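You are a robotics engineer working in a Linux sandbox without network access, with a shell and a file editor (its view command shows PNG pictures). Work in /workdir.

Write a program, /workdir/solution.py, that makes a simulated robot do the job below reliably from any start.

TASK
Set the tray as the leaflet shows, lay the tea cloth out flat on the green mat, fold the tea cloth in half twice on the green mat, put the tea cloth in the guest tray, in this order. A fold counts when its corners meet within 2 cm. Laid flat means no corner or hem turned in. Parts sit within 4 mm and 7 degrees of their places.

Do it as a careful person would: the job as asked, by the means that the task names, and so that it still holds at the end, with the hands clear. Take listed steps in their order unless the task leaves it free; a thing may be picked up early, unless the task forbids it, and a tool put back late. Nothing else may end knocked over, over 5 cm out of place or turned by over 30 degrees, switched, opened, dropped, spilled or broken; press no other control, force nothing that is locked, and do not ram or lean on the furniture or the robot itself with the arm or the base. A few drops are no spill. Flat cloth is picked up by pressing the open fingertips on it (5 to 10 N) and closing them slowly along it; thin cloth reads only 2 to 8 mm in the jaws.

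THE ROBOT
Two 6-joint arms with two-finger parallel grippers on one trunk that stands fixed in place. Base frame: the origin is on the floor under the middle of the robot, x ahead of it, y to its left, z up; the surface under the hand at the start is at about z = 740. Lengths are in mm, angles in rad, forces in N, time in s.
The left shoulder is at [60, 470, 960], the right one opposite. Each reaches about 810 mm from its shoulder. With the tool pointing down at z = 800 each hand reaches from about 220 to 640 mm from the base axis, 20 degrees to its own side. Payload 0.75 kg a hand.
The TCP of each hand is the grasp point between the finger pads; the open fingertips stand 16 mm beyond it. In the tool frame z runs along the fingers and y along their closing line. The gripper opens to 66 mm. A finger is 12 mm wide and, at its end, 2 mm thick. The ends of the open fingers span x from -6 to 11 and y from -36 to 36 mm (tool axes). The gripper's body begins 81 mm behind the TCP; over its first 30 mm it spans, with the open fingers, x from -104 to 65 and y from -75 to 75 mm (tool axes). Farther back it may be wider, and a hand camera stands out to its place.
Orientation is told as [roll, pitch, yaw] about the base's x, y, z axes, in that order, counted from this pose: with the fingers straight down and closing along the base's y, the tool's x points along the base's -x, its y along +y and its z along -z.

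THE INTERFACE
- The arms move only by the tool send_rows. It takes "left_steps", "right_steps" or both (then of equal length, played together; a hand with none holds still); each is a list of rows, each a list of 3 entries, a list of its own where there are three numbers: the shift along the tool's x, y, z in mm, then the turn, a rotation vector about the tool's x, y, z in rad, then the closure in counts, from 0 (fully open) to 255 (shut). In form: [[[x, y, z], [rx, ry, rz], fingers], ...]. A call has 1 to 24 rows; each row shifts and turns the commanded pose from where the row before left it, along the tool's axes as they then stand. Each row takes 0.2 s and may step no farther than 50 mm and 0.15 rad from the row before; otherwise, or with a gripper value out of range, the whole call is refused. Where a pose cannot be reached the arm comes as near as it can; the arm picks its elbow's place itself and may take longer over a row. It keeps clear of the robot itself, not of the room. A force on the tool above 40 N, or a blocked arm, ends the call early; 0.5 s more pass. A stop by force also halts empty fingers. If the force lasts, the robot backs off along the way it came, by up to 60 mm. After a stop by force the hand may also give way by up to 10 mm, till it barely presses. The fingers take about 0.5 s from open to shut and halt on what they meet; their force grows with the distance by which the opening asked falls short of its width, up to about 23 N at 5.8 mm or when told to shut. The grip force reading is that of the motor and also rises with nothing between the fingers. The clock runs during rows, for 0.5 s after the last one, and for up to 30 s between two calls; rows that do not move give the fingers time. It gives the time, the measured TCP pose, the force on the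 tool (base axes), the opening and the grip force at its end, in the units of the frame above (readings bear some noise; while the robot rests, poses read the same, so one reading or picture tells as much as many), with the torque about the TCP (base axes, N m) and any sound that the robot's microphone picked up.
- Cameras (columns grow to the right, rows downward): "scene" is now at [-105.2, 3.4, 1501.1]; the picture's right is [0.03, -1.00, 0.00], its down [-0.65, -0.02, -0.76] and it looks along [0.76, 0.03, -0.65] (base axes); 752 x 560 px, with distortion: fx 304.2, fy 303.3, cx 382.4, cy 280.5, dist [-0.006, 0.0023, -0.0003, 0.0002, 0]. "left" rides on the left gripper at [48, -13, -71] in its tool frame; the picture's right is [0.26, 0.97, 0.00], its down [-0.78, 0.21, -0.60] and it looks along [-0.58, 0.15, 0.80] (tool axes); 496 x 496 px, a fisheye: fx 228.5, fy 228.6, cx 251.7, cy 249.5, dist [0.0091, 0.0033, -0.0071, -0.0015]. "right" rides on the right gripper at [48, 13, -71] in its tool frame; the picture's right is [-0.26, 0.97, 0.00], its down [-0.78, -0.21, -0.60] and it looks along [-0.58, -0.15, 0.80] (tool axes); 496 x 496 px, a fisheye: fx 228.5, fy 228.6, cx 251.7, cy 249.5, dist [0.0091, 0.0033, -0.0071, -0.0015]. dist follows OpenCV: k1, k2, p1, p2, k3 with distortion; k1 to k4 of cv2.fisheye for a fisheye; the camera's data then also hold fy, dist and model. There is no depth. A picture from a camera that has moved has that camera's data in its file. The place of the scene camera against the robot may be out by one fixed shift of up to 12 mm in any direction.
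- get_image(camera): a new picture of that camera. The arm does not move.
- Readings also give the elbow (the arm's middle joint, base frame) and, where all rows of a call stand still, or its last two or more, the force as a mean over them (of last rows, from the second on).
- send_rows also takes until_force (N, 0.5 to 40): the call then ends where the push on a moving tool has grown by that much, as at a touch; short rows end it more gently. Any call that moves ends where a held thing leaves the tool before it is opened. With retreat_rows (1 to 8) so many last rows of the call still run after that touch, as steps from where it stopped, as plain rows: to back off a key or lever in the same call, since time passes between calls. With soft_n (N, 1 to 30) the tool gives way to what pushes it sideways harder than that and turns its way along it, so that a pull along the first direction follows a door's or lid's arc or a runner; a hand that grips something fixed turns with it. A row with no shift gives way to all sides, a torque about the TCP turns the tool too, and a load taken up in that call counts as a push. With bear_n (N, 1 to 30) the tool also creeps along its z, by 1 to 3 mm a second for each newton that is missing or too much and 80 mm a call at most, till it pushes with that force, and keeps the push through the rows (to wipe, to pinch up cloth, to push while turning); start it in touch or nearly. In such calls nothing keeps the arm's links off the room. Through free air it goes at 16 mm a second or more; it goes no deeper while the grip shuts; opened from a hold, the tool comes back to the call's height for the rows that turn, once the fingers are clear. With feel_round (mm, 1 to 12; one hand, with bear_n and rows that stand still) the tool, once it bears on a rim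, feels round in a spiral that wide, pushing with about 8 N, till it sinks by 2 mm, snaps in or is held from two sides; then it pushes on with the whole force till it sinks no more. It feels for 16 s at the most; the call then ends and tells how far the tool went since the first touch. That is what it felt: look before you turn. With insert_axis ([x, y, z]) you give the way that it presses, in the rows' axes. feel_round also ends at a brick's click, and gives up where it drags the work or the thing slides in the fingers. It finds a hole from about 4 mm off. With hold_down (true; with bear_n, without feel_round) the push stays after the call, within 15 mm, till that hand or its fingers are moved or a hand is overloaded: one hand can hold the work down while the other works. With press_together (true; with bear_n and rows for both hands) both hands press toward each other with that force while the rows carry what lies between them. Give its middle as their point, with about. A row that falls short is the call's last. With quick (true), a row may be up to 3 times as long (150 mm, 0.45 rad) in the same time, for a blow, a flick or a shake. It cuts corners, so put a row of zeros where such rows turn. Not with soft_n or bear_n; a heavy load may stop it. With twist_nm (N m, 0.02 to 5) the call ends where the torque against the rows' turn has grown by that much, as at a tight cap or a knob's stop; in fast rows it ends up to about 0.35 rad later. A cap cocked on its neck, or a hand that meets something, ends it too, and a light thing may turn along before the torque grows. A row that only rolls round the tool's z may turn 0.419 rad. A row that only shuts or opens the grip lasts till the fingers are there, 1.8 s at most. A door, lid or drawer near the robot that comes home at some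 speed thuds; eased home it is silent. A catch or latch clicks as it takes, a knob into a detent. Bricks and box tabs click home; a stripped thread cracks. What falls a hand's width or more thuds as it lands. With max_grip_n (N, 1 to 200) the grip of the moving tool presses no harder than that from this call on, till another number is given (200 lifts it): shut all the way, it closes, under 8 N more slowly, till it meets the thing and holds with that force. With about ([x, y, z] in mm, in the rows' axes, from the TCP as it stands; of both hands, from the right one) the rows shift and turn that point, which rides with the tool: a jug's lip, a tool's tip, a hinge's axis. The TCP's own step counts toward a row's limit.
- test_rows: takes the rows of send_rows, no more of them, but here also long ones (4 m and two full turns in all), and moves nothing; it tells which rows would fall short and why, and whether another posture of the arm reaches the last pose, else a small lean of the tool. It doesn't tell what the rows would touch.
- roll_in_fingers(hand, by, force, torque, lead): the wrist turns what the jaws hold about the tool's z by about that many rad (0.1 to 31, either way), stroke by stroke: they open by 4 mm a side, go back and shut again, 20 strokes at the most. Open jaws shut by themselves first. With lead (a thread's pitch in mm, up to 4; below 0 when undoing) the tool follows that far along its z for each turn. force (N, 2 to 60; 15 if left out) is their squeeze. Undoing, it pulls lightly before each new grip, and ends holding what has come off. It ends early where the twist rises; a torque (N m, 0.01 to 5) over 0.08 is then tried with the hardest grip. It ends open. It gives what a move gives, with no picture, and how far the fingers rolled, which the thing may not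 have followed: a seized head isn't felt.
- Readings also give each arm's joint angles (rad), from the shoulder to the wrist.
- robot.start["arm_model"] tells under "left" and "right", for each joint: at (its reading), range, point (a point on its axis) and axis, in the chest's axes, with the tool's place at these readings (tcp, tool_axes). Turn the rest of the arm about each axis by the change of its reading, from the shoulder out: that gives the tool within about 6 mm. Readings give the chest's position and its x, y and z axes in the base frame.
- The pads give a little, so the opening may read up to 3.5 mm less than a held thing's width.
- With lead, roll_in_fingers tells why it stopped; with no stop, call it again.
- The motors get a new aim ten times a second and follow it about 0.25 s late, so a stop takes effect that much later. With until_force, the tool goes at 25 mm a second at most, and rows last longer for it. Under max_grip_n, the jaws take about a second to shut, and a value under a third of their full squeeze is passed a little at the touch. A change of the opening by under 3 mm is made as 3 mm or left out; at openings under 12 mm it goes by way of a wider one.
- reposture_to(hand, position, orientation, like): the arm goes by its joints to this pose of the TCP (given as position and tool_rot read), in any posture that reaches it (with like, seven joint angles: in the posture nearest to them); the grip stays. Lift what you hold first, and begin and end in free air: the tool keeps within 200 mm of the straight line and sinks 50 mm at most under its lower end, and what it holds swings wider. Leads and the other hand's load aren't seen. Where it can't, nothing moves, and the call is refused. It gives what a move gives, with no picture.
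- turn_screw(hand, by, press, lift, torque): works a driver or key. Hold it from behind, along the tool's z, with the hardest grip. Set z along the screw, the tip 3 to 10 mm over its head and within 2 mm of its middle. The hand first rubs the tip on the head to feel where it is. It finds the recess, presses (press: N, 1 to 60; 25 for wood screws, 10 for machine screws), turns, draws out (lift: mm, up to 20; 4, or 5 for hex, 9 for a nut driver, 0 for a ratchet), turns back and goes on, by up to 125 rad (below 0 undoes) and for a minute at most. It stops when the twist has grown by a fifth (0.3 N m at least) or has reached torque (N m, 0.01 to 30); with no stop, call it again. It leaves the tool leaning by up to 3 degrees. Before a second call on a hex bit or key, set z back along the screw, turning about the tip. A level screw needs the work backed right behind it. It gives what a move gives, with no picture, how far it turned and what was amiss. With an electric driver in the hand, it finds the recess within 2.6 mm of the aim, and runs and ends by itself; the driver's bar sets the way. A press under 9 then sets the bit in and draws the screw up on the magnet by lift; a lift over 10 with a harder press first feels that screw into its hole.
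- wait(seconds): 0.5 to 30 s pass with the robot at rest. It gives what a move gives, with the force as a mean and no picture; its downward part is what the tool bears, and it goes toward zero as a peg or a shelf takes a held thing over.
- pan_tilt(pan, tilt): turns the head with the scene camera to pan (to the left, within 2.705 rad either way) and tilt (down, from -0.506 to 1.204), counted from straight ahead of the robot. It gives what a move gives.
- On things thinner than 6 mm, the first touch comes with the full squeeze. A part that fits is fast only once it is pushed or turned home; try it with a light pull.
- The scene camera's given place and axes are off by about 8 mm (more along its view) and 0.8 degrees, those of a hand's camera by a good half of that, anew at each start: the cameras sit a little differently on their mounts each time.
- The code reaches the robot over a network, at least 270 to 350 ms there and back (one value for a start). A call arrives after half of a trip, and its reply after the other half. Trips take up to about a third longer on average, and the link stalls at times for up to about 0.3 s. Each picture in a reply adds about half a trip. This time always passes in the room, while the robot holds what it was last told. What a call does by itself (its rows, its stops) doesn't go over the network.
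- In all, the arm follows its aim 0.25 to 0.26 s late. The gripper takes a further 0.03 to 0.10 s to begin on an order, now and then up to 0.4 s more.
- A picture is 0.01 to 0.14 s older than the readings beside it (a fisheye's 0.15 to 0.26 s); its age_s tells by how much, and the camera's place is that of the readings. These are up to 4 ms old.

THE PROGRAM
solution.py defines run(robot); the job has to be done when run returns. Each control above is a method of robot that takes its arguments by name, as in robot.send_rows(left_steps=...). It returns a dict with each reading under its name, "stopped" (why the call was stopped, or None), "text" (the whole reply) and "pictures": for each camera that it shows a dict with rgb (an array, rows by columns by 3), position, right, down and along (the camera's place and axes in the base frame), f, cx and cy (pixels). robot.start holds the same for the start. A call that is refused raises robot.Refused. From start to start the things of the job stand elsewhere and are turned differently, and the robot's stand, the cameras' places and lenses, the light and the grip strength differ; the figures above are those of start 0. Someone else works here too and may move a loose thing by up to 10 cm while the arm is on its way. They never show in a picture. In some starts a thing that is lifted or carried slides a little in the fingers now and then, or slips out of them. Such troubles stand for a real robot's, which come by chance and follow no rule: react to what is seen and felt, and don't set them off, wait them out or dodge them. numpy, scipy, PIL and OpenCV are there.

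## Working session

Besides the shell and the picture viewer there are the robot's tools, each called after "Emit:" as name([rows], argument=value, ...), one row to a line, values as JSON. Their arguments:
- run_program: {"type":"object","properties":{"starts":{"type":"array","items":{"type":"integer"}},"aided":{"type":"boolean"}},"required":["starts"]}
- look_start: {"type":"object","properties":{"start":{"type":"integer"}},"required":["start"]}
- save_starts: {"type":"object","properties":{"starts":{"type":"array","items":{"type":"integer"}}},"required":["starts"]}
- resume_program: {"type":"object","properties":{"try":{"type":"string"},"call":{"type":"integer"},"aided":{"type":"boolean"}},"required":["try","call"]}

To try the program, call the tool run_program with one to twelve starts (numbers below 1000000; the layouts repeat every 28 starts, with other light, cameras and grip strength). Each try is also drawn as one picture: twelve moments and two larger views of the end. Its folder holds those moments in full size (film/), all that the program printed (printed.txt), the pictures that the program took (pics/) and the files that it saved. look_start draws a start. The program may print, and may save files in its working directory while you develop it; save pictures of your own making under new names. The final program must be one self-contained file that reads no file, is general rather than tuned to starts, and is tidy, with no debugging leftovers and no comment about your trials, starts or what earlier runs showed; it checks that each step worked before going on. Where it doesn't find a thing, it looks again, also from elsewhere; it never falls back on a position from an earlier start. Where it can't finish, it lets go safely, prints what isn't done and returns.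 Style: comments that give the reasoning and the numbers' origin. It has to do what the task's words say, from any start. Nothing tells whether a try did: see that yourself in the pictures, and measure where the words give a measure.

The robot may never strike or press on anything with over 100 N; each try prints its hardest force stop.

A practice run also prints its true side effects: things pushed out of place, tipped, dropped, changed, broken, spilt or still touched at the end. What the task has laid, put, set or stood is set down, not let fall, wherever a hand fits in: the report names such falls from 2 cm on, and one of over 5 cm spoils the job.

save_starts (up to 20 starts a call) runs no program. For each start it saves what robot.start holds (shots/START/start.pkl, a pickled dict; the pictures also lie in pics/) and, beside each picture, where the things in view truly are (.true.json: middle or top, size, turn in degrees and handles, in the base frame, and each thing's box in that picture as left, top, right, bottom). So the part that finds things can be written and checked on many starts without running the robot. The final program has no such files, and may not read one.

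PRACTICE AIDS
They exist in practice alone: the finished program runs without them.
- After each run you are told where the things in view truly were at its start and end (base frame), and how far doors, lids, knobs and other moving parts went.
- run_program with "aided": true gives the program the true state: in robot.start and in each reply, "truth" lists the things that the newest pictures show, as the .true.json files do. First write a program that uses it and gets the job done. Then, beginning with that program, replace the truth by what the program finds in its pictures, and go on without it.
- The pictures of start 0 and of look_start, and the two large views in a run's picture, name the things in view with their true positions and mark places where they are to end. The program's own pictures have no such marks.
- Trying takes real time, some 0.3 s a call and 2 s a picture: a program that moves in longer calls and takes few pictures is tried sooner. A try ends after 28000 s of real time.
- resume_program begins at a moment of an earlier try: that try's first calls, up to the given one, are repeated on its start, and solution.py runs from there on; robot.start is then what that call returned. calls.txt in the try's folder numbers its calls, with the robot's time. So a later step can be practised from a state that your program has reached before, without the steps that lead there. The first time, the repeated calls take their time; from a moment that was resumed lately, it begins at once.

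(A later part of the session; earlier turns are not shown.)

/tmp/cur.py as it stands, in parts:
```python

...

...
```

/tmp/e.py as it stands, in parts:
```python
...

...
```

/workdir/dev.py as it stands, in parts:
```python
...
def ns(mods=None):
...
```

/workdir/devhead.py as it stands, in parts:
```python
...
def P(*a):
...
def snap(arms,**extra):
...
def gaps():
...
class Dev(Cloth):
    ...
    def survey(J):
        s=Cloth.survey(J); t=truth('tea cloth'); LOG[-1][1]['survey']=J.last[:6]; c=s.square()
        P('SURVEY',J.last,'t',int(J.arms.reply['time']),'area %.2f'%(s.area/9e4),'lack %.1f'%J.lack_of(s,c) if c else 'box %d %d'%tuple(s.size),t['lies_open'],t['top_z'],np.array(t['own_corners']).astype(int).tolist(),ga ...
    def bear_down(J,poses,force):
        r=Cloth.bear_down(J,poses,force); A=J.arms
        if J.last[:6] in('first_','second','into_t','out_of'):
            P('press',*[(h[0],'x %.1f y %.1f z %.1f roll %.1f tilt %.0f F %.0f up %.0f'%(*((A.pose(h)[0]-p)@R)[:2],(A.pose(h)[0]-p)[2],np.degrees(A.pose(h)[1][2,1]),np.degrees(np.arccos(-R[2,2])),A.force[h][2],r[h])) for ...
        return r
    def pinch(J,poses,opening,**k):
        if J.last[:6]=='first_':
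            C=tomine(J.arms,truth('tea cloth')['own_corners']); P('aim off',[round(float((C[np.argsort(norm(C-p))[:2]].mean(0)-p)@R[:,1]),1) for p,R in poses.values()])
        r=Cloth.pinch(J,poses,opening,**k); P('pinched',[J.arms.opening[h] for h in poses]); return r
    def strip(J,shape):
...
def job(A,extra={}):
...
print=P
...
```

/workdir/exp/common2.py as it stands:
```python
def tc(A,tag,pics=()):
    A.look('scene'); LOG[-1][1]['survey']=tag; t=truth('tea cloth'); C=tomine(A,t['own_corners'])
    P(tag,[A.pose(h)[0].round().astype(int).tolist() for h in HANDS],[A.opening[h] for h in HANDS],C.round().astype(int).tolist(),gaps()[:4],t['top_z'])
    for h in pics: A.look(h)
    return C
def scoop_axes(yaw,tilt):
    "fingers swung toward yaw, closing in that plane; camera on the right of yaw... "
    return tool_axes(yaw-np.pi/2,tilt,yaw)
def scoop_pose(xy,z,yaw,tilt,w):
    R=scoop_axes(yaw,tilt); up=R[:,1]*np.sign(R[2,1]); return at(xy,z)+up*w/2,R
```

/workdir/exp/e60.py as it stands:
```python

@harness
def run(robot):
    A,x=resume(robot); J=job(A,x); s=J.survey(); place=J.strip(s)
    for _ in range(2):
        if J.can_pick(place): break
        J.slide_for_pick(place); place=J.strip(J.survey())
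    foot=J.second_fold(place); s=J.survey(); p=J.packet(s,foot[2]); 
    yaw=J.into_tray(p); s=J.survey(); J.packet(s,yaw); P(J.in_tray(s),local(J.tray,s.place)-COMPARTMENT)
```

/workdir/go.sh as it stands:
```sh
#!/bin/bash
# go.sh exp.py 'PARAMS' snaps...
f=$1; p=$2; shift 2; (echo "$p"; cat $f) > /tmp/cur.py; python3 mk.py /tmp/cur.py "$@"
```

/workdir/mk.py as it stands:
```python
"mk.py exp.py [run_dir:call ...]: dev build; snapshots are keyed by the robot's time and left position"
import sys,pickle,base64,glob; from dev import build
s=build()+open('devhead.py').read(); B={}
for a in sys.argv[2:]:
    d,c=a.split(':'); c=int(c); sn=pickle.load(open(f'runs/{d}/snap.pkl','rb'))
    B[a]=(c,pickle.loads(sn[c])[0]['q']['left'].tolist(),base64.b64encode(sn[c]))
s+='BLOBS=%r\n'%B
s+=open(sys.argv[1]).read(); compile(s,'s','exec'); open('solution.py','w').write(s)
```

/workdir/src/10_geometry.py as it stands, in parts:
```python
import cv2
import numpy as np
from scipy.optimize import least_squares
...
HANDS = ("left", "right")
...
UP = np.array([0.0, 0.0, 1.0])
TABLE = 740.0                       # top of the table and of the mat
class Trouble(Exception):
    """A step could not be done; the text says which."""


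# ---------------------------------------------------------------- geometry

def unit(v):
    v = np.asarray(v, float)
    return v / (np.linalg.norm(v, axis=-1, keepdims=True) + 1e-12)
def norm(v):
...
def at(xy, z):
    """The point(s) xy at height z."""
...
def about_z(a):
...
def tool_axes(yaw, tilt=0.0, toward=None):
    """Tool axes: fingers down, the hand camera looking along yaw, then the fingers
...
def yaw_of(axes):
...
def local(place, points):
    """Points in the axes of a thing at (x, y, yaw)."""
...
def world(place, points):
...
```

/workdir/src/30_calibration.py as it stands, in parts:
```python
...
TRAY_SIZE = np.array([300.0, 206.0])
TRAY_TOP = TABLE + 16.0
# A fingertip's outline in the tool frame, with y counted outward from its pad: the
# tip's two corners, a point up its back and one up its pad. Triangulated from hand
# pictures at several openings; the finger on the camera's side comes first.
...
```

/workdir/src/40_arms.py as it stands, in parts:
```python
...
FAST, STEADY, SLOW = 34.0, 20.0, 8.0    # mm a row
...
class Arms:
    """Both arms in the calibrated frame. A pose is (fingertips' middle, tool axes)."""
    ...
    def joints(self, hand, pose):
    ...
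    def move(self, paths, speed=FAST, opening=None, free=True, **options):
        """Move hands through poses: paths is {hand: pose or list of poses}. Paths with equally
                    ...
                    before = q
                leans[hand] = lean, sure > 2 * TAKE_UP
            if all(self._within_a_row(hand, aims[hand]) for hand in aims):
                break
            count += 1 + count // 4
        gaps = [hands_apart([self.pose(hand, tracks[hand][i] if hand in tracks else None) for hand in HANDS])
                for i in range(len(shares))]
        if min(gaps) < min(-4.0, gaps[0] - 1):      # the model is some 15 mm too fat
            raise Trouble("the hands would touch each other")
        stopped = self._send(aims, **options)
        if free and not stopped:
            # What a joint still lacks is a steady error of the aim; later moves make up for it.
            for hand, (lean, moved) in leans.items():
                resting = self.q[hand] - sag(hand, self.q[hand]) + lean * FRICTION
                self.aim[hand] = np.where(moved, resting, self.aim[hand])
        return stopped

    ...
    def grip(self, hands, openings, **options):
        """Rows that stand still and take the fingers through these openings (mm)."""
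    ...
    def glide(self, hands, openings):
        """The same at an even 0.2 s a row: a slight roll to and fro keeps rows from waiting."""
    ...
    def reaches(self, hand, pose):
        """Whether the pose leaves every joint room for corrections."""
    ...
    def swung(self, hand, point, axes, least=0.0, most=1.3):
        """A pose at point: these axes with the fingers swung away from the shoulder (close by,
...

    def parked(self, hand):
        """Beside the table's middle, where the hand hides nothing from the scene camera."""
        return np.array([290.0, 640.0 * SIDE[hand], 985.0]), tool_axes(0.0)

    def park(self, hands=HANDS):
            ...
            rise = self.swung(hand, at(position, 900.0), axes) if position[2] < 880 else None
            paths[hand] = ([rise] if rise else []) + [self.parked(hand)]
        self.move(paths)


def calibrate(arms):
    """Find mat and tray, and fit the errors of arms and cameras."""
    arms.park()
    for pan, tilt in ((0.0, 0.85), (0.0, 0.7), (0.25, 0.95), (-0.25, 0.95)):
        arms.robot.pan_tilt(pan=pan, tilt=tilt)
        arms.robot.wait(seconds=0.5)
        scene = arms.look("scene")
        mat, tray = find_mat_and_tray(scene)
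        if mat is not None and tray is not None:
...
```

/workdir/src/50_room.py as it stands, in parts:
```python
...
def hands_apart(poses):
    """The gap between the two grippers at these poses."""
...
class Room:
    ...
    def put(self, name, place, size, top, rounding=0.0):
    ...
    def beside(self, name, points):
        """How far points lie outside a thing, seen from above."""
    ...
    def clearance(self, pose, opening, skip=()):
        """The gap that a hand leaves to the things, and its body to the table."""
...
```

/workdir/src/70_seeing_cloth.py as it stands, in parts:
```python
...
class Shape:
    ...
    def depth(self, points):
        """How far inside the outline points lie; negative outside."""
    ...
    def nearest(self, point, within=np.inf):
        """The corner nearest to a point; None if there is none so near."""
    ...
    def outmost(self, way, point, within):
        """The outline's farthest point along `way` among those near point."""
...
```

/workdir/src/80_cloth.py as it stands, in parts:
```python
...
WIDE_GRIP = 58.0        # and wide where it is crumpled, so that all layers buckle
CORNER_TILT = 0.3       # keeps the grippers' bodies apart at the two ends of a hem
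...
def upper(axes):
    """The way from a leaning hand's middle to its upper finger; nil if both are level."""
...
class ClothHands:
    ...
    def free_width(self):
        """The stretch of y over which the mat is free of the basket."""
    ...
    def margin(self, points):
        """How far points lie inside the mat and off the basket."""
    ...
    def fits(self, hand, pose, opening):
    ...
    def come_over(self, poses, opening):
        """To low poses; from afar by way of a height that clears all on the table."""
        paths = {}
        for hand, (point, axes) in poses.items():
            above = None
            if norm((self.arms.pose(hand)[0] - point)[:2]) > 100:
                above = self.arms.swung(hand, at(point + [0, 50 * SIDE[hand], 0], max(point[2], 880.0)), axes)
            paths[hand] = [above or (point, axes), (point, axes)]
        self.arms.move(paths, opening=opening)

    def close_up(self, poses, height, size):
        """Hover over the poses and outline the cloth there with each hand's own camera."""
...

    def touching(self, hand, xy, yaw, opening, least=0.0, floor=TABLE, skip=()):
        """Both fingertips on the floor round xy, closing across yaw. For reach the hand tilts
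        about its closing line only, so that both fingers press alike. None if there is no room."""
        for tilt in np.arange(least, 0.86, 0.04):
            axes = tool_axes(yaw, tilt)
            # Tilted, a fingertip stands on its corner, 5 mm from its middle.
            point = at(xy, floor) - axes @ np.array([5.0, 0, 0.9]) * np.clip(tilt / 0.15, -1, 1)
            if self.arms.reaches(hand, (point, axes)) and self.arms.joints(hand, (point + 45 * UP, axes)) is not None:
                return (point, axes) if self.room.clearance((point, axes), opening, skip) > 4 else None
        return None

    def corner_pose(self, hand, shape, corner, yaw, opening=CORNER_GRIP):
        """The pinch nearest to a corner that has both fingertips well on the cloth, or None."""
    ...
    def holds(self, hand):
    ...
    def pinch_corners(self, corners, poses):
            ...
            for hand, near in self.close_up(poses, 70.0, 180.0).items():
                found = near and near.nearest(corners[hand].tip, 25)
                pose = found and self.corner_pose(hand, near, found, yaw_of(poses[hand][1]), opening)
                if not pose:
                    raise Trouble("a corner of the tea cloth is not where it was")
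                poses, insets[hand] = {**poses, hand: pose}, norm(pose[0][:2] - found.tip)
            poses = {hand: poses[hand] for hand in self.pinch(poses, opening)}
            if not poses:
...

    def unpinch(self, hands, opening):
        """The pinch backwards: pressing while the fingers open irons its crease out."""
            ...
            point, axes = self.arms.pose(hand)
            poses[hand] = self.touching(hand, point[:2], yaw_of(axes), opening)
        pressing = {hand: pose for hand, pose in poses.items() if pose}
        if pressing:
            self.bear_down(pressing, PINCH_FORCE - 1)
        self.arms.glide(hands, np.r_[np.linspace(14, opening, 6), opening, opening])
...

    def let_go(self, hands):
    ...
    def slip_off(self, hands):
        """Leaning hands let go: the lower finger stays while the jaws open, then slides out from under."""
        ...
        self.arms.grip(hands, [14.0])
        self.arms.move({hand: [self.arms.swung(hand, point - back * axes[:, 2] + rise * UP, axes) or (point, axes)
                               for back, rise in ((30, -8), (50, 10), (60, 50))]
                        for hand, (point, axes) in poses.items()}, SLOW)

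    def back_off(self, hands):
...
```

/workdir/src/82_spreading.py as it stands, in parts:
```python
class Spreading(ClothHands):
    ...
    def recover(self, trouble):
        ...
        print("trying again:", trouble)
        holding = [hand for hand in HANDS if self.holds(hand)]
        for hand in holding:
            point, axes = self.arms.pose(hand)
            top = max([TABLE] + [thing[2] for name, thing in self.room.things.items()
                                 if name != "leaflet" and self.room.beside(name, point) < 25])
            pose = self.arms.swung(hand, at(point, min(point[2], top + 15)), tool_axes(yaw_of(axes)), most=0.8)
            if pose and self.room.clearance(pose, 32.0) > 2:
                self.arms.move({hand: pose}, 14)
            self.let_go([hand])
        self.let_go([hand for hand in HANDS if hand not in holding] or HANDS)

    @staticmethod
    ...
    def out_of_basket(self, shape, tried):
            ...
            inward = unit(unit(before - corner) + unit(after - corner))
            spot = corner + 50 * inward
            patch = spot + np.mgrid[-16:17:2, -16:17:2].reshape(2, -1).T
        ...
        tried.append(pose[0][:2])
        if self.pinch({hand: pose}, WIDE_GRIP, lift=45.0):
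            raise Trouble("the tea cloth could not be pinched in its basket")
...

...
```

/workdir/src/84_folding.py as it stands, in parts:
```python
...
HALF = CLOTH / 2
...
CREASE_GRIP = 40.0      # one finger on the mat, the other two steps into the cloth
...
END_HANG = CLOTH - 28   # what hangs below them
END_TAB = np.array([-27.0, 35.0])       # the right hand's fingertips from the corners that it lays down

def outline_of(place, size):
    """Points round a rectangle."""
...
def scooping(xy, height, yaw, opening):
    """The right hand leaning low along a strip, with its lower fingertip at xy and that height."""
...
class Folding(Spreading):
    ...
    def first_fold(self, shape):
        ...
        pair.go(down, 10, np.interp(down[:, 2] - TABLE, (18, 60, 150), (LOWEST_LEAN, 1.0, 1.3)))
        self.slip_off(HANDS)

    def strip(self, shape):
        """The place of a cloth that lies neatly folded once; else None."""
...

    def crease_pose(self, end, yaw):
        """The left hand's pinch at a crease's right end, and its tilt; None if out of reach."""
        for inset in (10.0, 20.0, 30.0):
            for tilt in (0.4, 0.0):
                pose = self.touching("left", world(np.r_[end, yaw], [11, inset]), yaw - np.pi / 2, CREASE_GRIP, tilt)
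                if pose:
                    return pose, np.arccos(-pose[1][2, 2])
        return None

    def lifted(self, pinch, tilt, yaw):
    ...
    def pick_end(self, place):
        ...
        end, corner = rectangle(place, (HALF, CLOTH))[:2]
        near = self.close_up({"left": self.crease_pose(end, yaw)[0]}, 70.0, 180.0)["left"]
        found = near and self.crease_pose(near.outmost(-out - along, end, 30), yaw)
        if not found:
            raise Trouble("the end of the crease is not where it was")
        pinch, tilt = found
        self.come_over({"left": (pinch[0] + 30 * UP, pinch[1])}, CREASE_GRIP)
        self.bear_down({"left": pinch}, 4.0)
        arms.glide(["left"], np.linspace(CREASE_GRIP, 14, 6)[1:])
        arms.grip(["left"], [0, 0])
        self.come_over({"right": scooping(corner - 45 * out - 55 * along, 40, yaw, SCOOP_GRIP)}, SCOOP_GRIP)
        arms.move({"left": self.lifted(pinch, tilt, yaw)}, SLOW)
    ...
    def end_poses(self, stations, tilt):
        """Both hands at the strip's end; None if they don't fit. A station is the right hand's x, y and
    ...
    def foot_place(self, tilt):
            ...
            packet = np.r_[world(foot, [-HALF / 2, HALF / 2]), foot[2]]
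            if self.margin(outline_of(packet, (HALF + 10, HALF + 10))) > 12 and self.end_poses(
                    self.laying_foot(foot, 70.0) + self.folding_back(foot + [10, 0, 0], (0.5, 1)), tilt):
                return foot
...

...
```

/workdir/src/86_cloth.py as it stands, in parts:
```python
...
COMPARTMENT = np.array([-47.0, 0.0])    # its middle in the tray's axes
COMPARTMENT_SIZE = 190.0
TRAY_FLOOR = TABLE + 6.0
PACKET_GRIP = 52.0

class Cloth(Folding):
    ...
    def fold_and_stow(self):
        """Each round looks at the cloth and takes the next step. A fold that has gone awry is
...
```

View /workdir/v/a.png

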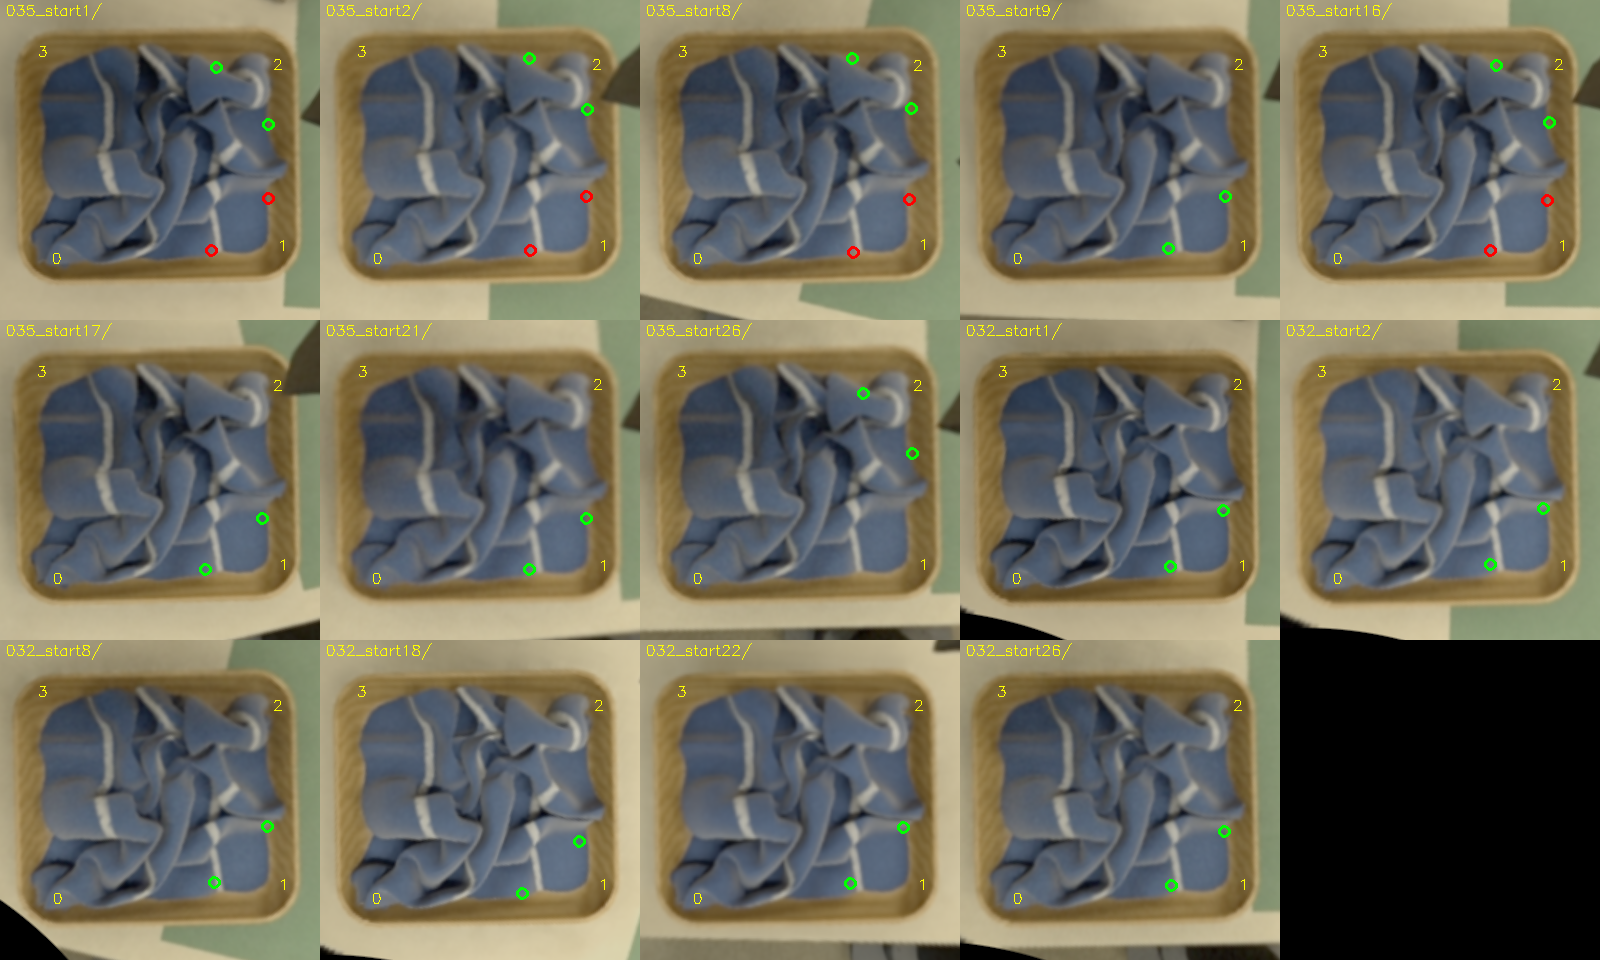

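```bash
cd /workdir; for d in runs/035_* runs/032_*; do echo $d $(grep real $d/out.txt) $(grep SURVEY $d/out.txt | tail -1 | cut -c1-40) $(stat -c %y $d/out.txt | cut -c12-19) $(stat -c %y $d/pics | cut -c12-19); done; python3 lsall.py 2>&1 | cut -c1-220
```

```text
runs/035_start1 [249] real 908.94 [249] SURVEY second_fold t 590 area 0.32 06:48:32 06:48:32
runs/035_start16 [481] real 1856.63 [476] SURVEY stroke t 1336 area 0.91 lac 07:04:19 07:04:04
runs/035_start17 [68] real 230.64 [47] SURVEY out_of_basket t 97 area 0.55 06:37:37 06:36:03
runs/035_start2 [331] real 703.90 [325] SURVEY recover t 723 area 0.32 box 06:45:07 06:45:04
runs/035_start21 [69] real 256.79 [48] SURVEY out_of_basket t 96 area 0.58 06:37:40 06:35:47
runs/035_start26 [209] real 734.29 [209] SURVEY second_fold t 473 area 0.33 06:45:37 06:45:37
runs/035_start8 [315] real 1342.04 [315] SURVEY first_fold t 803 area 0.48 06:55:44 06:55:44
runs/035_start9 [127] real 387.57 [105] SURVEY recover t 321 area 0.60 box 06:40:15 06:38:45
runs/032_start1 [94] real 477.75 [94] SURVEY laid area 0.69 0.72 776.00 [ 05:56:47 05:56:47
runs/032_start18 [91] real 451.42 [91] SURVEY laid area 0.83 0.87 771.00 [ 05:56:19 05:56:19
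runs/032_start2 [67] real 295.79 [67] SURVEY laid area 0.69 0.70 774.00 [ 05:53:44 05:53:44
runs/032_start22 [89] real 460.05 [89] SURVEY laid area 0.88 0.91 764.00 [ 05:56:28 05:56:28
runs/032_start26 [92] real 433.99 [92] SURVEY laid area 0.48 0.52 783.00 [ 05:56:02 05:56:02
runs/032_start8 [65] real 298.52 [65] SURVEY mat area 0.53 0.54 769.00 [[ 05:53:46 05:53:46
0 mat 465,30 tray 413,-300 bask 418,321 -102 | bowl 538,494 mug 589,247 inf 747,346 lid 633,352 leaf - cam [-105.    3. 1501.] 304.2 []
1 mat 465,-70 tray 413,-400 bask 386,236 -86 | bowl 536,140 mug 731,277 inf 547,336 lid 690,407 leaf - cam [-134.  -12. 1467.] 321.8 []
2 mat 415,80 tray 363,-250 bask 368,294 -87 | bowl 573,312 mug 638,443 inf 712,342 lid 548,469 leaf - cam [-121.    7. 1479.] 321.6 []
3 mat 465,-70 tray 413,-400 bask 369,230 -85 | bowl 553,397 mug 676,148 inf 548,145 lid 628,264 leaf - cam [-108.   -2. 1496.] 302.3 []
4 mat 465,-70 tray 413,-400 bask 385,255 -96 | bowl 659,155 mug 549,310 inf 487,432 lid 682,267 leaf 794,-163 -89 cam [-112.  -16. 1492.] 313.9 []
5 mat 465,-70 tray 413,-400 bask 374,207 -87 | bowl 585,190 mug 694,234 inf 677,322 lid 451,430 leaf - cam [-112.   -6. 1491.] 366.6 []
6 mat 465,30 tray 413,-300 bask 383,272 -105 | bowl 599,381 mug 684,438 inf 620,255 lid 545,245 leaf - cam [-120.    8. 1480.] 395.6 []
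7 mat 515,-70 tray 463,-400 bask - | bowl 593,142 mug 664,329 inf 692,202 lid 588,232 leaf - cam [-131.    2. 1468.] 292.1 []
8 mat 465,-70 tray 413,-400 bask 382,160 -75 | bowl 688,400 mug 639,197 inf 722,298 lid 509,395 leaf - cam [-111.   -5. 1491.] 393.4 []
9 mat 465,30 tray 413,-300 bask 378,328 -86 | bowl 526,368 mug 691,249 inf 639,360 lid 521,493 leaf - cam [-127.    6. 1472.] 306.7 []
10 mat 465,30 tray 413,-300 bask 401,279 -120 | bowl 519,467 mug 593,157 inf 598,364 lid 761,400 leaf - cam [-114.    2. 1487.] 382.1 []
11 mat 465,-70 tray 413,-400 bask 394,220 -99 | bowl 723,344 mug 667,259 inf 546,242 lid 548,343 leaf 690,-36 -94 cam [-122.  -22. 1480.] 331.0 []
12 mat 465,-70 tray 413,-400 bask 373,202 -86 | bowl 565,144 mug 646,233 inf 653,365 lid 536,233 leaf - cam [-127.   -6. 1472.] 379.2 []
13 mat 465,-70 tray 413,-400 bask 379,234 -86 | bowl 574,242 mug 583,157 inf 699,277 lid 551,337 leaf - cam [-128.    2. 1471.] 364.6 []
14 mat 465,-70 tray 413,-400 bask 394,307 -87 | bowl 545,394 mug 604,204 inf 726,281 lid 609,306 leaf - cam [-110.   -7. 1494.] 378.0 []
15 mat 415,-120 tray 363,-450 bask 348,253 -90 | bowl 635,261 mug 575,130 inf 479,59 lid 546,344 leaf - cam [-125.  -14. 1475.] 351.3 []
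16 mat 465,30 tray 413,-300 bask 390,286 -88 | bowl 581,385 mug 623,260 inf 754,381 lid 689,485 leaf - cam [-111.   17. 1493.] 338.9 []
17 mat 465,-20 tray 413,-350 bask 387,272 -102 | bowl 535,477 mug 664,272 inf 578,272 lid 695,392 leaf - cam [-115.  -13. 1487.] 316.8 []
18 mat 465,30 tray 413,-300 bask 399,380 -72 | bowl 587,402 mug 741,437 inf 753,345 lid 627,505 leaf - cam [-118.   10. 1482.] 391.3 []
19 mat 465,-70 tray 413,-400 bask 368,185 -88 | bowl 602,161 mug 501,351 inf 739,307 lid 628,263 leaf - cam [-110.  -10. 1493.] 330.8 []
20 mat 465,-70 tray 413,-400 bask 394,311 -93 | bowl 555,184 mug 654,319 inf 678,207 lid 576,417 leaf - cam [-121.  -12. 1479.] 300.5 []
21 mat 465,-70 tray 413,-400 bask 380,235 -94 | bowl 590,265 mug 434,447 inf 701,355 lid 588,360 leaf - cam [-113.   -7. 1489.] 296.6 []
22 mat 465,30 tray 413,-300 bask 363,362 -88 | bowl 605,271 mug 740,322 inf 618,445 lid 527,377 leaf - cam [-131.   15. 1470.] 290.5 []
23 mat 415,-170 tray 363,-500 bask 356,79 -87 | bowl 554,92 mug 648,218 inf 456,314 lid 652,97 leaf 696,-227 -89 cam [-126.   -7. 1474.] 326.0 []
24 mat 465,-70 tray 413,-400 bask 383,172 -97 | bowl 728,397 mug 568,178 inf 677,295 lid 553,284 leaf - cam [-118.   -7. 1482.] 354.3 []
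25 mat 415,-120 tray 363,-450 bask 348,158 -90 | bowl 509,240 mug 536,127 inf 650,199 lid 432,384 leaf 768,-175 -98 cam [-133.   -8. 1467.] 332.4 []
26 mat 465,-70 tray 413,-400 bask 367,235 -90 | bowl 605,430 mug 540,234 inf 593,332 lid 712,299 leaf - cam [-106.    5. 1499.] 334.3 []
27 mat 465,-70 tray 413,-400 bask 422,222 -107 | bowl 600,258 mug 645,146 inf 709,364 lid 606,349 leaf - cam [-116.  -25. 1489.] 295.6 []
```

```bash
cd /workdir; python3 - <<'EOF'
def sub(f,a,b,n=1):
    s=open(f).read(); assert s.count(a)>=1,(f,a); open(f,'w').write(s.replace(a,b) if n==0 else s.replace(a,b,n))
f='src/80_cloth.py'
sub(f,'''    def touching(self, hand, xy, yaw, opening, least=0.0, floor=TABLE, skip=()):
        """Both fingertips on the floor round xy, closing across yaw. For reach the hand tilts
        about its closing line only, so that both fingers press alike. None if there is no room."""
        for tilt in np.arange(least, 0.86, 0.04):
            axes = tool_axes(yaw, tilt)
            # Tilted, a fingertip stands on its corner, 5 mm from its middle.
            point = at(xy, floor) - axes @ np.array([5.0, 0, 0.9]) * np.clip(tilt / 0.15, -1, 1)
            if self.arms.reaches(hand, (point, axes)) and self.arms.joints(hand, (point + 45 * UP, axes)) is not None:
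                return (point, axes) if self.room.clearance((point, axes), opening, skip) > 4 else None
        return None
''','''    def touching(self, hand, xy, yaw, opening, liked=0.0):
        """Both fingertips on the cloth round xy, closing across yaw, and tilted as near to `liked` as
        reach and room allow. The tilt is about the closing line, so that both fingers press alike."""
        floor = TRAY_FLOOR if self.room.beside("tray", xy) < 0 else TABLE
        for tilt in sorted(np.arange(-0.32, 0.86, 0.04), key=lambda tilt: abs(tilt - liked)):
            axes = tool_axes(yaw, tilt)
            # Tilted, a fingertip stands on its corner, 5 mm from its middle.
            point = at(xy, floor) - axes @ np.array([5.0, 0, 0.9]) * np.clip(tilt / 0.15, -1, 1)
            if self.arms.reaches(hand, (point, axes)) and self.arms.joints(hand, (point + 45 * UP, axes)) is not None \\
                    and self.room.clearance((point, axes), opening, ["tray"] * (floor > TABLE)) > 4:
                return point, axes
        return None
''')
sub(f,'''                found = near and near.nearest(corners[hand].tip, 25)
                pose = found and self.corner_pose(hand, near, found, yaw_of(poses[hand][1]), opening)
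                if not pose:
                    raise Trouble("a corner of the tea cloth is not where it was")
                poses, insets[hand] = {**poses, hand: pose}, norm(pose[0][:2] - found.tip)
''','''                if near is None or near.depth(poses[hand][0][:2]) < 0:
                    raise Trouble("a corner of the tea cloth is not where it was")
                found = near.nearest(corners[hand].tip, 25) or corners[hand]
                pose = self.corner_pose(hand, near, found, yaw_of(poses[hand][1]), opening) or poses[hand]
                poses, insets[hand] = {**poses, hand: pose}, norm(pose[0][:2] - found.tip)
''')
sub(f,'''            poses[hand] = self.touching(hand, point[:2], yaw_of(axes), opening)
        pressing = {hand: pose for hand, pose in poses.items() if pose}
        if pressing:
''','''            poses[hand] = self.touching(hand, point[:2], yaw_of(axes), opening, CORNER_TILT)
        pressing = {hand: pose for hand, pose in poses.items() if pose}
        if pressing and hands_apart([pressing.get(hand) or self.arms.pose(hand) for hand in HANDS]) > 2:
''')
sub(f,'''        paths = {}
        for hand in hands:
            point, axes = self.arms.pose(hand)
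            paths[hand] = [self.arms.swung(hand, point + way, axes) or (point, axes)
                           for way in (12 * UP, 20 * UP - 50 * axes[:, 2])]
        self.arms.move(paths, 14)
''','''        self.arms.shift(hands, lambda axes: (12 * UP, 20 * UP - 50 * axes[:, 2]), 14)
''')
sub(f,'''        self.arms.move({hand: [self.arms.swung(hand, point - back * axes[:, 2] + rise * UP, axes) or (point, axes)
                               for back, rise in ((30, -8), (50, 10), (60, 50))]
                        for hand, (point, axes) in poses.items()}, SLOW)
''','''        self.arms.shift(hands, lambda axes: [rise * UP - back * axes[:, 2]
                                             for back, rise in ((30, -6), (50, 12), (60, 50))], SLOW)
''')
f='src/40_arms.py'
sub(f,'''    def parked(self, hand):''','''    def shift(self, hands, ways, speed):
        """Move hands through the offsets ways(tool axes) from where they are, as far as they reach."""
        paths = {}
        for hand in hands:
            point, axes = self.pose(hand)
            path = [self.swung(hand, point + way, axes) for way in ways(axes)]
            if any(path):
                paths[hand] = [pose for pose in path if pose]
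        if paths:
            self.move(paths, speed)

    def parked(self, hand):''')
sub(f,'''            paths[hand] = ([rise] if rise else []) + [self.parked(hand)]
        self.move(paths)
''','''            paths[hand] = ([rise] if rise else []) + [self.parked(hand)]
        # Hands that are in each other's way go one by one; where rising would meet, straight out.
        for order in ([hands], [hands[:1], hands[1:]], [hands[1:], hands[:1]]):
            for first in (0, -1):
                try:
                    for group in filter(None, order):
                        self.move({hand: paths[hand][first:] for hand in group})
                    return
                except Crowded:
                    pass
        raise Crowded()
''')
sub(f,'''raise Trouble("the hands would touch each other")''','''raise Crowded()''')
sub('src/10_geometry.py','''    """A step could not be done; the text says which."""
''','''    """A step could not be done; the text says which."""


class Crowded(Trouble):
    def __init__(self):
        super().__init__("the hands would touch each other")
''')
sub('src/30_calibration.py','''TRAY_TOP = TABLE + 16.0
''','''TRAY_TOP = TABLE + 16.0
TRAY_FLOOR = TABLE + 6.0
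''')
sub('src/86_cloth.py','TRAY_FLOOR = TABLE + 6.0\n','')
f='src/82_spreading.py'
sub(f,'''        holding = [hand for hand in HANDS if self.holds(hand)]
        for hand in holding:
            point, axes = self.arms.pose(hand)
            top = max([TABLE] + [thing[2] for name, thing in self.room.things.items()
                                 if name != "leaflet" and self.room.beside(name, point) < 25])
            pose = self.arms.swung(hand, at(point, min(point[2], top + 15)), tool_axes(yaw_of(axes)), most=0.8)
            if pose and self.room.clearance(pose, 32.0) > 2:
                self.arms.move({hand: pose}, 14)
            self.let_go([hand])
        self.let_go([hand for hand in HANDS if hand not in holding] or HANDS)
''','''        poses = {hand: self.arms.pose(hand) for hand in HANDS if self.holds(hand)}
        if len(poses) == 2 or any(point[2] > TABLE + 60 for point, _ in poses.values()):
            with suppress(Trouble):
                self.set_down(poses)
        with suppress(Trouble):
            self.let_go(HANDS)

    def set_down(self, poses):
        """Lower what the hands hold as far as there is room, drawing it toward the mat's middle."""
        middle = np.mean([point for point, _ in poses.values()], 0)
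        aside = np.array([self.mat[0] - 60, np.mean(self.free_width())]) - middle[:2]
        for height in np.arange(TABLE + 14, middle[2], 15.0):
            for share in (1.0, 0.5, 0.0):
                low = {hand: self.arms.swung(hand, at(point[:2] + share * aside, height),
                                             tool_axes(yaw_of(axes), CORNER_TILT), most=0.8)
                       for hand, (point, axes) in poses.items()}
                if all(self.fits(hand, pose, 32.0) for hand, pose in low.items()):
                    with suppress(Crowded):
                        return self.arms.move(low, 14)
''')
sub('src/10_geometry.py','import cv2\n','from contextlib import suppress\n\nimport cv2\n')
sub(f,"spot = corner + 50 * inward","spot = corner + 57 * inward")
sub(f,"if self.pinch({hand: pose}, WIDE_GRIP, lift=45.0):","if self.pinch({hand: pose}, WIDE_GRIP - 4, lift=45.0):")
f='src/84_folding.py'
sub(f,'''    def crease_pose(self, end, yaw):
        """The left hand's pinch at a crease's right end, and its tilt; None if out of reach."""
        for inset in (10.0, 20.0, 30.0):
            for tilt in (0.4, 0.0):
                pose = self.touching("left", world(np.r_[end, yaw], [11, inset]), yaw - np.pi / 2, CREASE_GRIP, tilt)
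                if pose:
                    return pose, np.arccos(-pose[1][2, 2])
        return None
''','''    def crease_pose(self, end, yaw, depth=11.0):
        """The left hand's pinch at a crease's right end, and its tilt; None if out of reach."""
        for inset in (10.0, 20.0, 30.0):
            pose = self.touching("left", world(np.r_[end, yaw], [depth, inset]), yaw - np.pi / 2, CREASE_GRIP, 0.4)
            if pose:
                return pose, np.arcsin(-pose[1][2, 0])
        return None
''')
sub(f,'''        near = self.close_up({"left": self.crease_pose(end, yaw)[0]}, 70.0, 180.0)["left"]
        found = near and self.crease_pose(near.outmost(-out - along, end, 30), yaw)
        if not found:
            raise Trouble("the end of the crease is not where it was")
        pinch, tilt = found
        self.come_over({"left": (pinch[0] + 30 * UP, pinch[1])}, CREASE_GRIP)
        self.bear_down({"left": pinch}, 4.0)
        arms.glide(["left"], np.linspace(CREASE_GRIP, 14, 6)[1:])
        arms.grip(["left"], [0, 0])
''','''        for depth in DEPTHS:
            near = self.close_up({"left": self.crease_pose(end, yaw)[0]}, 70.0, 180.0)["left"]
            found = near and self.crease_pose(near.outmost(-out - along, end, 30), yaw, depth)
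            if not found:
                raise Trouble("the end of the crease is not where it was")
            pinch, tilt = found
            self.come_over({"left": (pinch[0] + 30 * UP, pinch[1])}, CREASE_GRIP)
            self.bear_down({"left": pinch}, 4.0)
            arms.glide(["left"], np.linspace(CREASE_GRIP, 14, 6)[1:])
            arms.grip(["left"], [0, 0])
            # A thick bunch holds more of the upper layer than of the lower, and would skew them.
            if 0.6 < arms.opening["left"] < 6.5:
                break
            self.unpinch(["left"], CREASE_GRIP)
        else:
            raise Trouble("the crease could not be pinched")
''')
sub(f,'''        self.slip_off(HANDS)
        return foot
''','''        # Drawn out backward, the lower finger would drag the upper half along. Sideways it
        # can't, because the left hand still holds the crease.
        point, axes = arms.pose("right")
        arms.move({"right": (point + 7 * upper(axes), axes)}, 4, opening=14.0)
        arms.grip(["right"], [14.0])
        arms.shift(["right"], lambda axes: [about_z(foot[2]) @ way for way in ([25, 0, 0], [48, -8, 0], [48, -40, 40])], SLOW)
        self.let_go(["left"])
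        return foot
''')
sub(f,"END_TAB = np.array([-27.0, 35.0])","END_TAB = np.array([-25.0, 24.0])")
sub(f,'''            if self.margin(outline_of(packet, (HALF + 10, HALF + 10))) > 12 and self.end_poses(
''','''            leaving = scooping(world(foot, END_TAB + [60, 0]), 12, foot[2], 14.0)
            if self.margin(outline_of(packet, (HALF + 10, HALF + 10))) > 12 and self.fits("right", leaving, 14.0) and self.end_poses(
''')
open(f,'a').write("DEPTHS = (11.0, 7.0, 14.0)\n")
s=open('devhead.py').read()
s=s.replace("def pinch(J,poses,opening,**k):","def pinch(J,poses,opening,*a,**k):").replace("Cloth.pinch(J,poses,opening,**k)","Cloth.pinch(J,poses,opening,*a,**k)")
s=s.replace("snap(J.arms,things=J.room.things); return s\n","snap(J.arms,things=J.room.things)\n        if J.arms.reply['time']>globals().get('LIMIT',1e9): raise TimeoutError\n        return s\n")
open('devhead.py','w').write(s)
open('exp/e61.py','w').write('''
@harness
def run(robot):
    A=Arms(robot); calibrate(A); J=job(A); t=A.calibration.value['tray']
    J.room.put('mug',np.r_[world(t,[103,-50]),0],(60,60),860.,30.); J.room.put('bowl',np.r_[world(t,[103,50]),0],(60,60),780.,30.)
    J.fold_and_stow(); P('DONE',gaps(),local(J.tray,J.survey().place)-COMPARTMENT)
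''')
EOF
python3 - <<'EOF'
import dev,numpy as np
S=dev.ns(); print(S.tool_axes(0.3,0.5)[2], np.arcsin(-S.tool_axes(0.3,0.5)[2,0]))
EOF
timeout 300 python3 -u /tmp/t.py 2>&1 | sed -u 's/np.float64//g'
```

```text
[-4.79425539e-01  1.92445822e-17 -8.77582562e-01] 0.49999999999999994
0 ((-170.0), (210.0)) [397.   7.   0.] True [397.   7.   0.] tilt 0.52 ins 6 margin 27 foot [ 480. -105.   -0.] 0.1s
1 ((-270.0), (130.0)) [397. -40.   0.] True [397. -40.   0.] tilt 0.84 ins 17 margin 20 foot [ 480. -105.   -0.] 0.1s
2 ((-120.0), (190.0)) [397.  27.   0.] False [415.   40.   -0.9] tilt 0.40 ins 6 margin 8 foot [460. -75.  -0.] 0.6s
3 ((-270.0), (124.0)) [397. -46.   0.] True [397. -46.   0.] tilt 0.80 ins 27 margin 21 foot [ 480. -105.   -0.] 0.1s
4 ((-270.0), (130.0)) [397. -40.   0.] True [397. -40.   0.] tilt 0.84 ins 17 margin 20 foot [ 480. -105.   -0.] 0.1s
5 ((-270.0), (102.0)) [397. -68.   0.] False [446.42 -31.76  -0.92] tilt 0.40 ins 6 margin 7 foot [ 480. -105.   -0.] 4.3s
6 ((-170.0), (158.0)) [397. -12.   0.] False [395.   0.   0.] tilt 0.56 ins 6 margin 8 foot [ 480. -105.   -0.] 0.7s
7 ((-270.0), (128.0)) [412. -42.   0.] False [405. -30.   0.] tilt 0.76 ins 17 margin 5 foot [ 500. -105.   -0.] 12.4s
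8 ((-270.0), (44.0)) [ 397. -121.    0.] False [456.28 -31.66  -1.02] tilt 0.40 ins 6 margin 14 foot [ 480. -125.   -0.] 2.1s
9 ((-170.0), (222.0)) [397.   7.   0.] True [397.   7.   0.] tilt 0.52 ins 6 margin 27 foot [ 480. -105.   -0.] 0.1s
10 ((-170.0), (156.0)) [397. -14.   0.] False [395.   0.   0.] tilt 0.56 ins 6 margin 7 foot [ 480. -105.   -0.] 0.7s
11 ((-270.0), (112.0)) [397. -58.   0.] False [375. -50.   0.] tilt 0.84 ins 17 margin 11 foot [ 480. -105.   -0.] 0.8s
12 ((-270.0), (96.0)) [397. -74.   0.] False [446.42 -31.77  -0.92] tilt 0.40 ins 6 margin 7 foot [ 480. -105.   -0.] 3.9s
13 ((-270.0), (130.0)) [397. -40.   0.] True [397. -40.   0.] tilt 0.84 ins 17 margin 20 foot [ 480. -105.   -0.] 0.1s
14 ((-270.0), (130.0)) [397. -40.   0.] True [397. -40.   0.] tilt 0.84 ins 17 margin 20 foot [ 480. -105.   -0.] 0.1s
15 ((-320.0), (80.0)) [397. -90.   0.] False [355. -60.   0.] tilt 0.84 ins 17 margin -10 foot [ 490. -105.   -0.] 9.3s
16 ((-170.0), (184.0)) [397.   7.   0.] True [397.   7.   0.] tilt 0.52 ins 6 margin 27 foot [ 480. -105.   -0.] 0.1s
17 ((-220.0), (160.0)) [397. -10.   0.] True [397. -10.   0.] tilt 0.64 ins 7 margin 22 foot [ 480. -105.   -0.] 0.1s
18 ((-170.0), (230.0)) [397.   7.   0.] True [397.   7.   0.] tilt 0.52 ins 6 margin 27 foot [ 480. -105.   -0.] 0.1s
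19 ((-270.0), (82.0)) [397. -88.   0.] False [446.4  -31.78  -0.92] tilt 0.40 ins 6 margin 7 foot [ 480. -105.   -0.] 3.1s
20 ((-270.0), (130.0)) [397. -40.   0.] True [397. -40.   0.] tilt 0.84 ins 17 margin 20 foot [ 480. -105.   -0.] 0.1s
21 ((-270.0), (130.0)) [397. -40.   0.] True [397. -40.   0.] tilt 0.84 ins 17 margin 20 foot [ 480. -105.   -0.] 0.1s
22 ((-170.0), (230.0)) [397.   7.   0.] True [397.   7.   0.] tilt 0.52 ins 6 margin 27 foot [ 480. -105.   -0.] 0.1s
23 ((-370.0), (-24.0)) [ 397. -194.    0.] False None  29.5s
24 ((-270.0), (64.0)) [ 397. -106.    0.] False [456.3  -31.65  -1.02] tilt 0.40 ins 6 margin 13 foot [ 480. -105.   -0.] 2.6s
25 ((-320.0), (56.0)) [ 397. -114.    0.] False [446.19 -51.57  -1.12] tilt 0.40 ins 6 margin -9 foot [ 490. -115.   -0.] 15.5s
26 ((-270.0), (130.0)) [397. -40.   0.] True [397. -40.   0.] tilt 0.84 ins 17 margin 20 foot [ 480. -105.   -0.] 0.1s
27 ((-270.0), (106.0)) [397. -64.   0.] False [375. -50.   0.] tilt 0.84 ins 17 margin 8 foot [ 480. -105.   -0.] 0.8s
```

```bash
cd /workdir; (cat exp/common2.py exp/e61.py) > /tmp/e.py; ./go.sh /tmp/e.py 'LIMIT=700'
```

```text
(no output)
```

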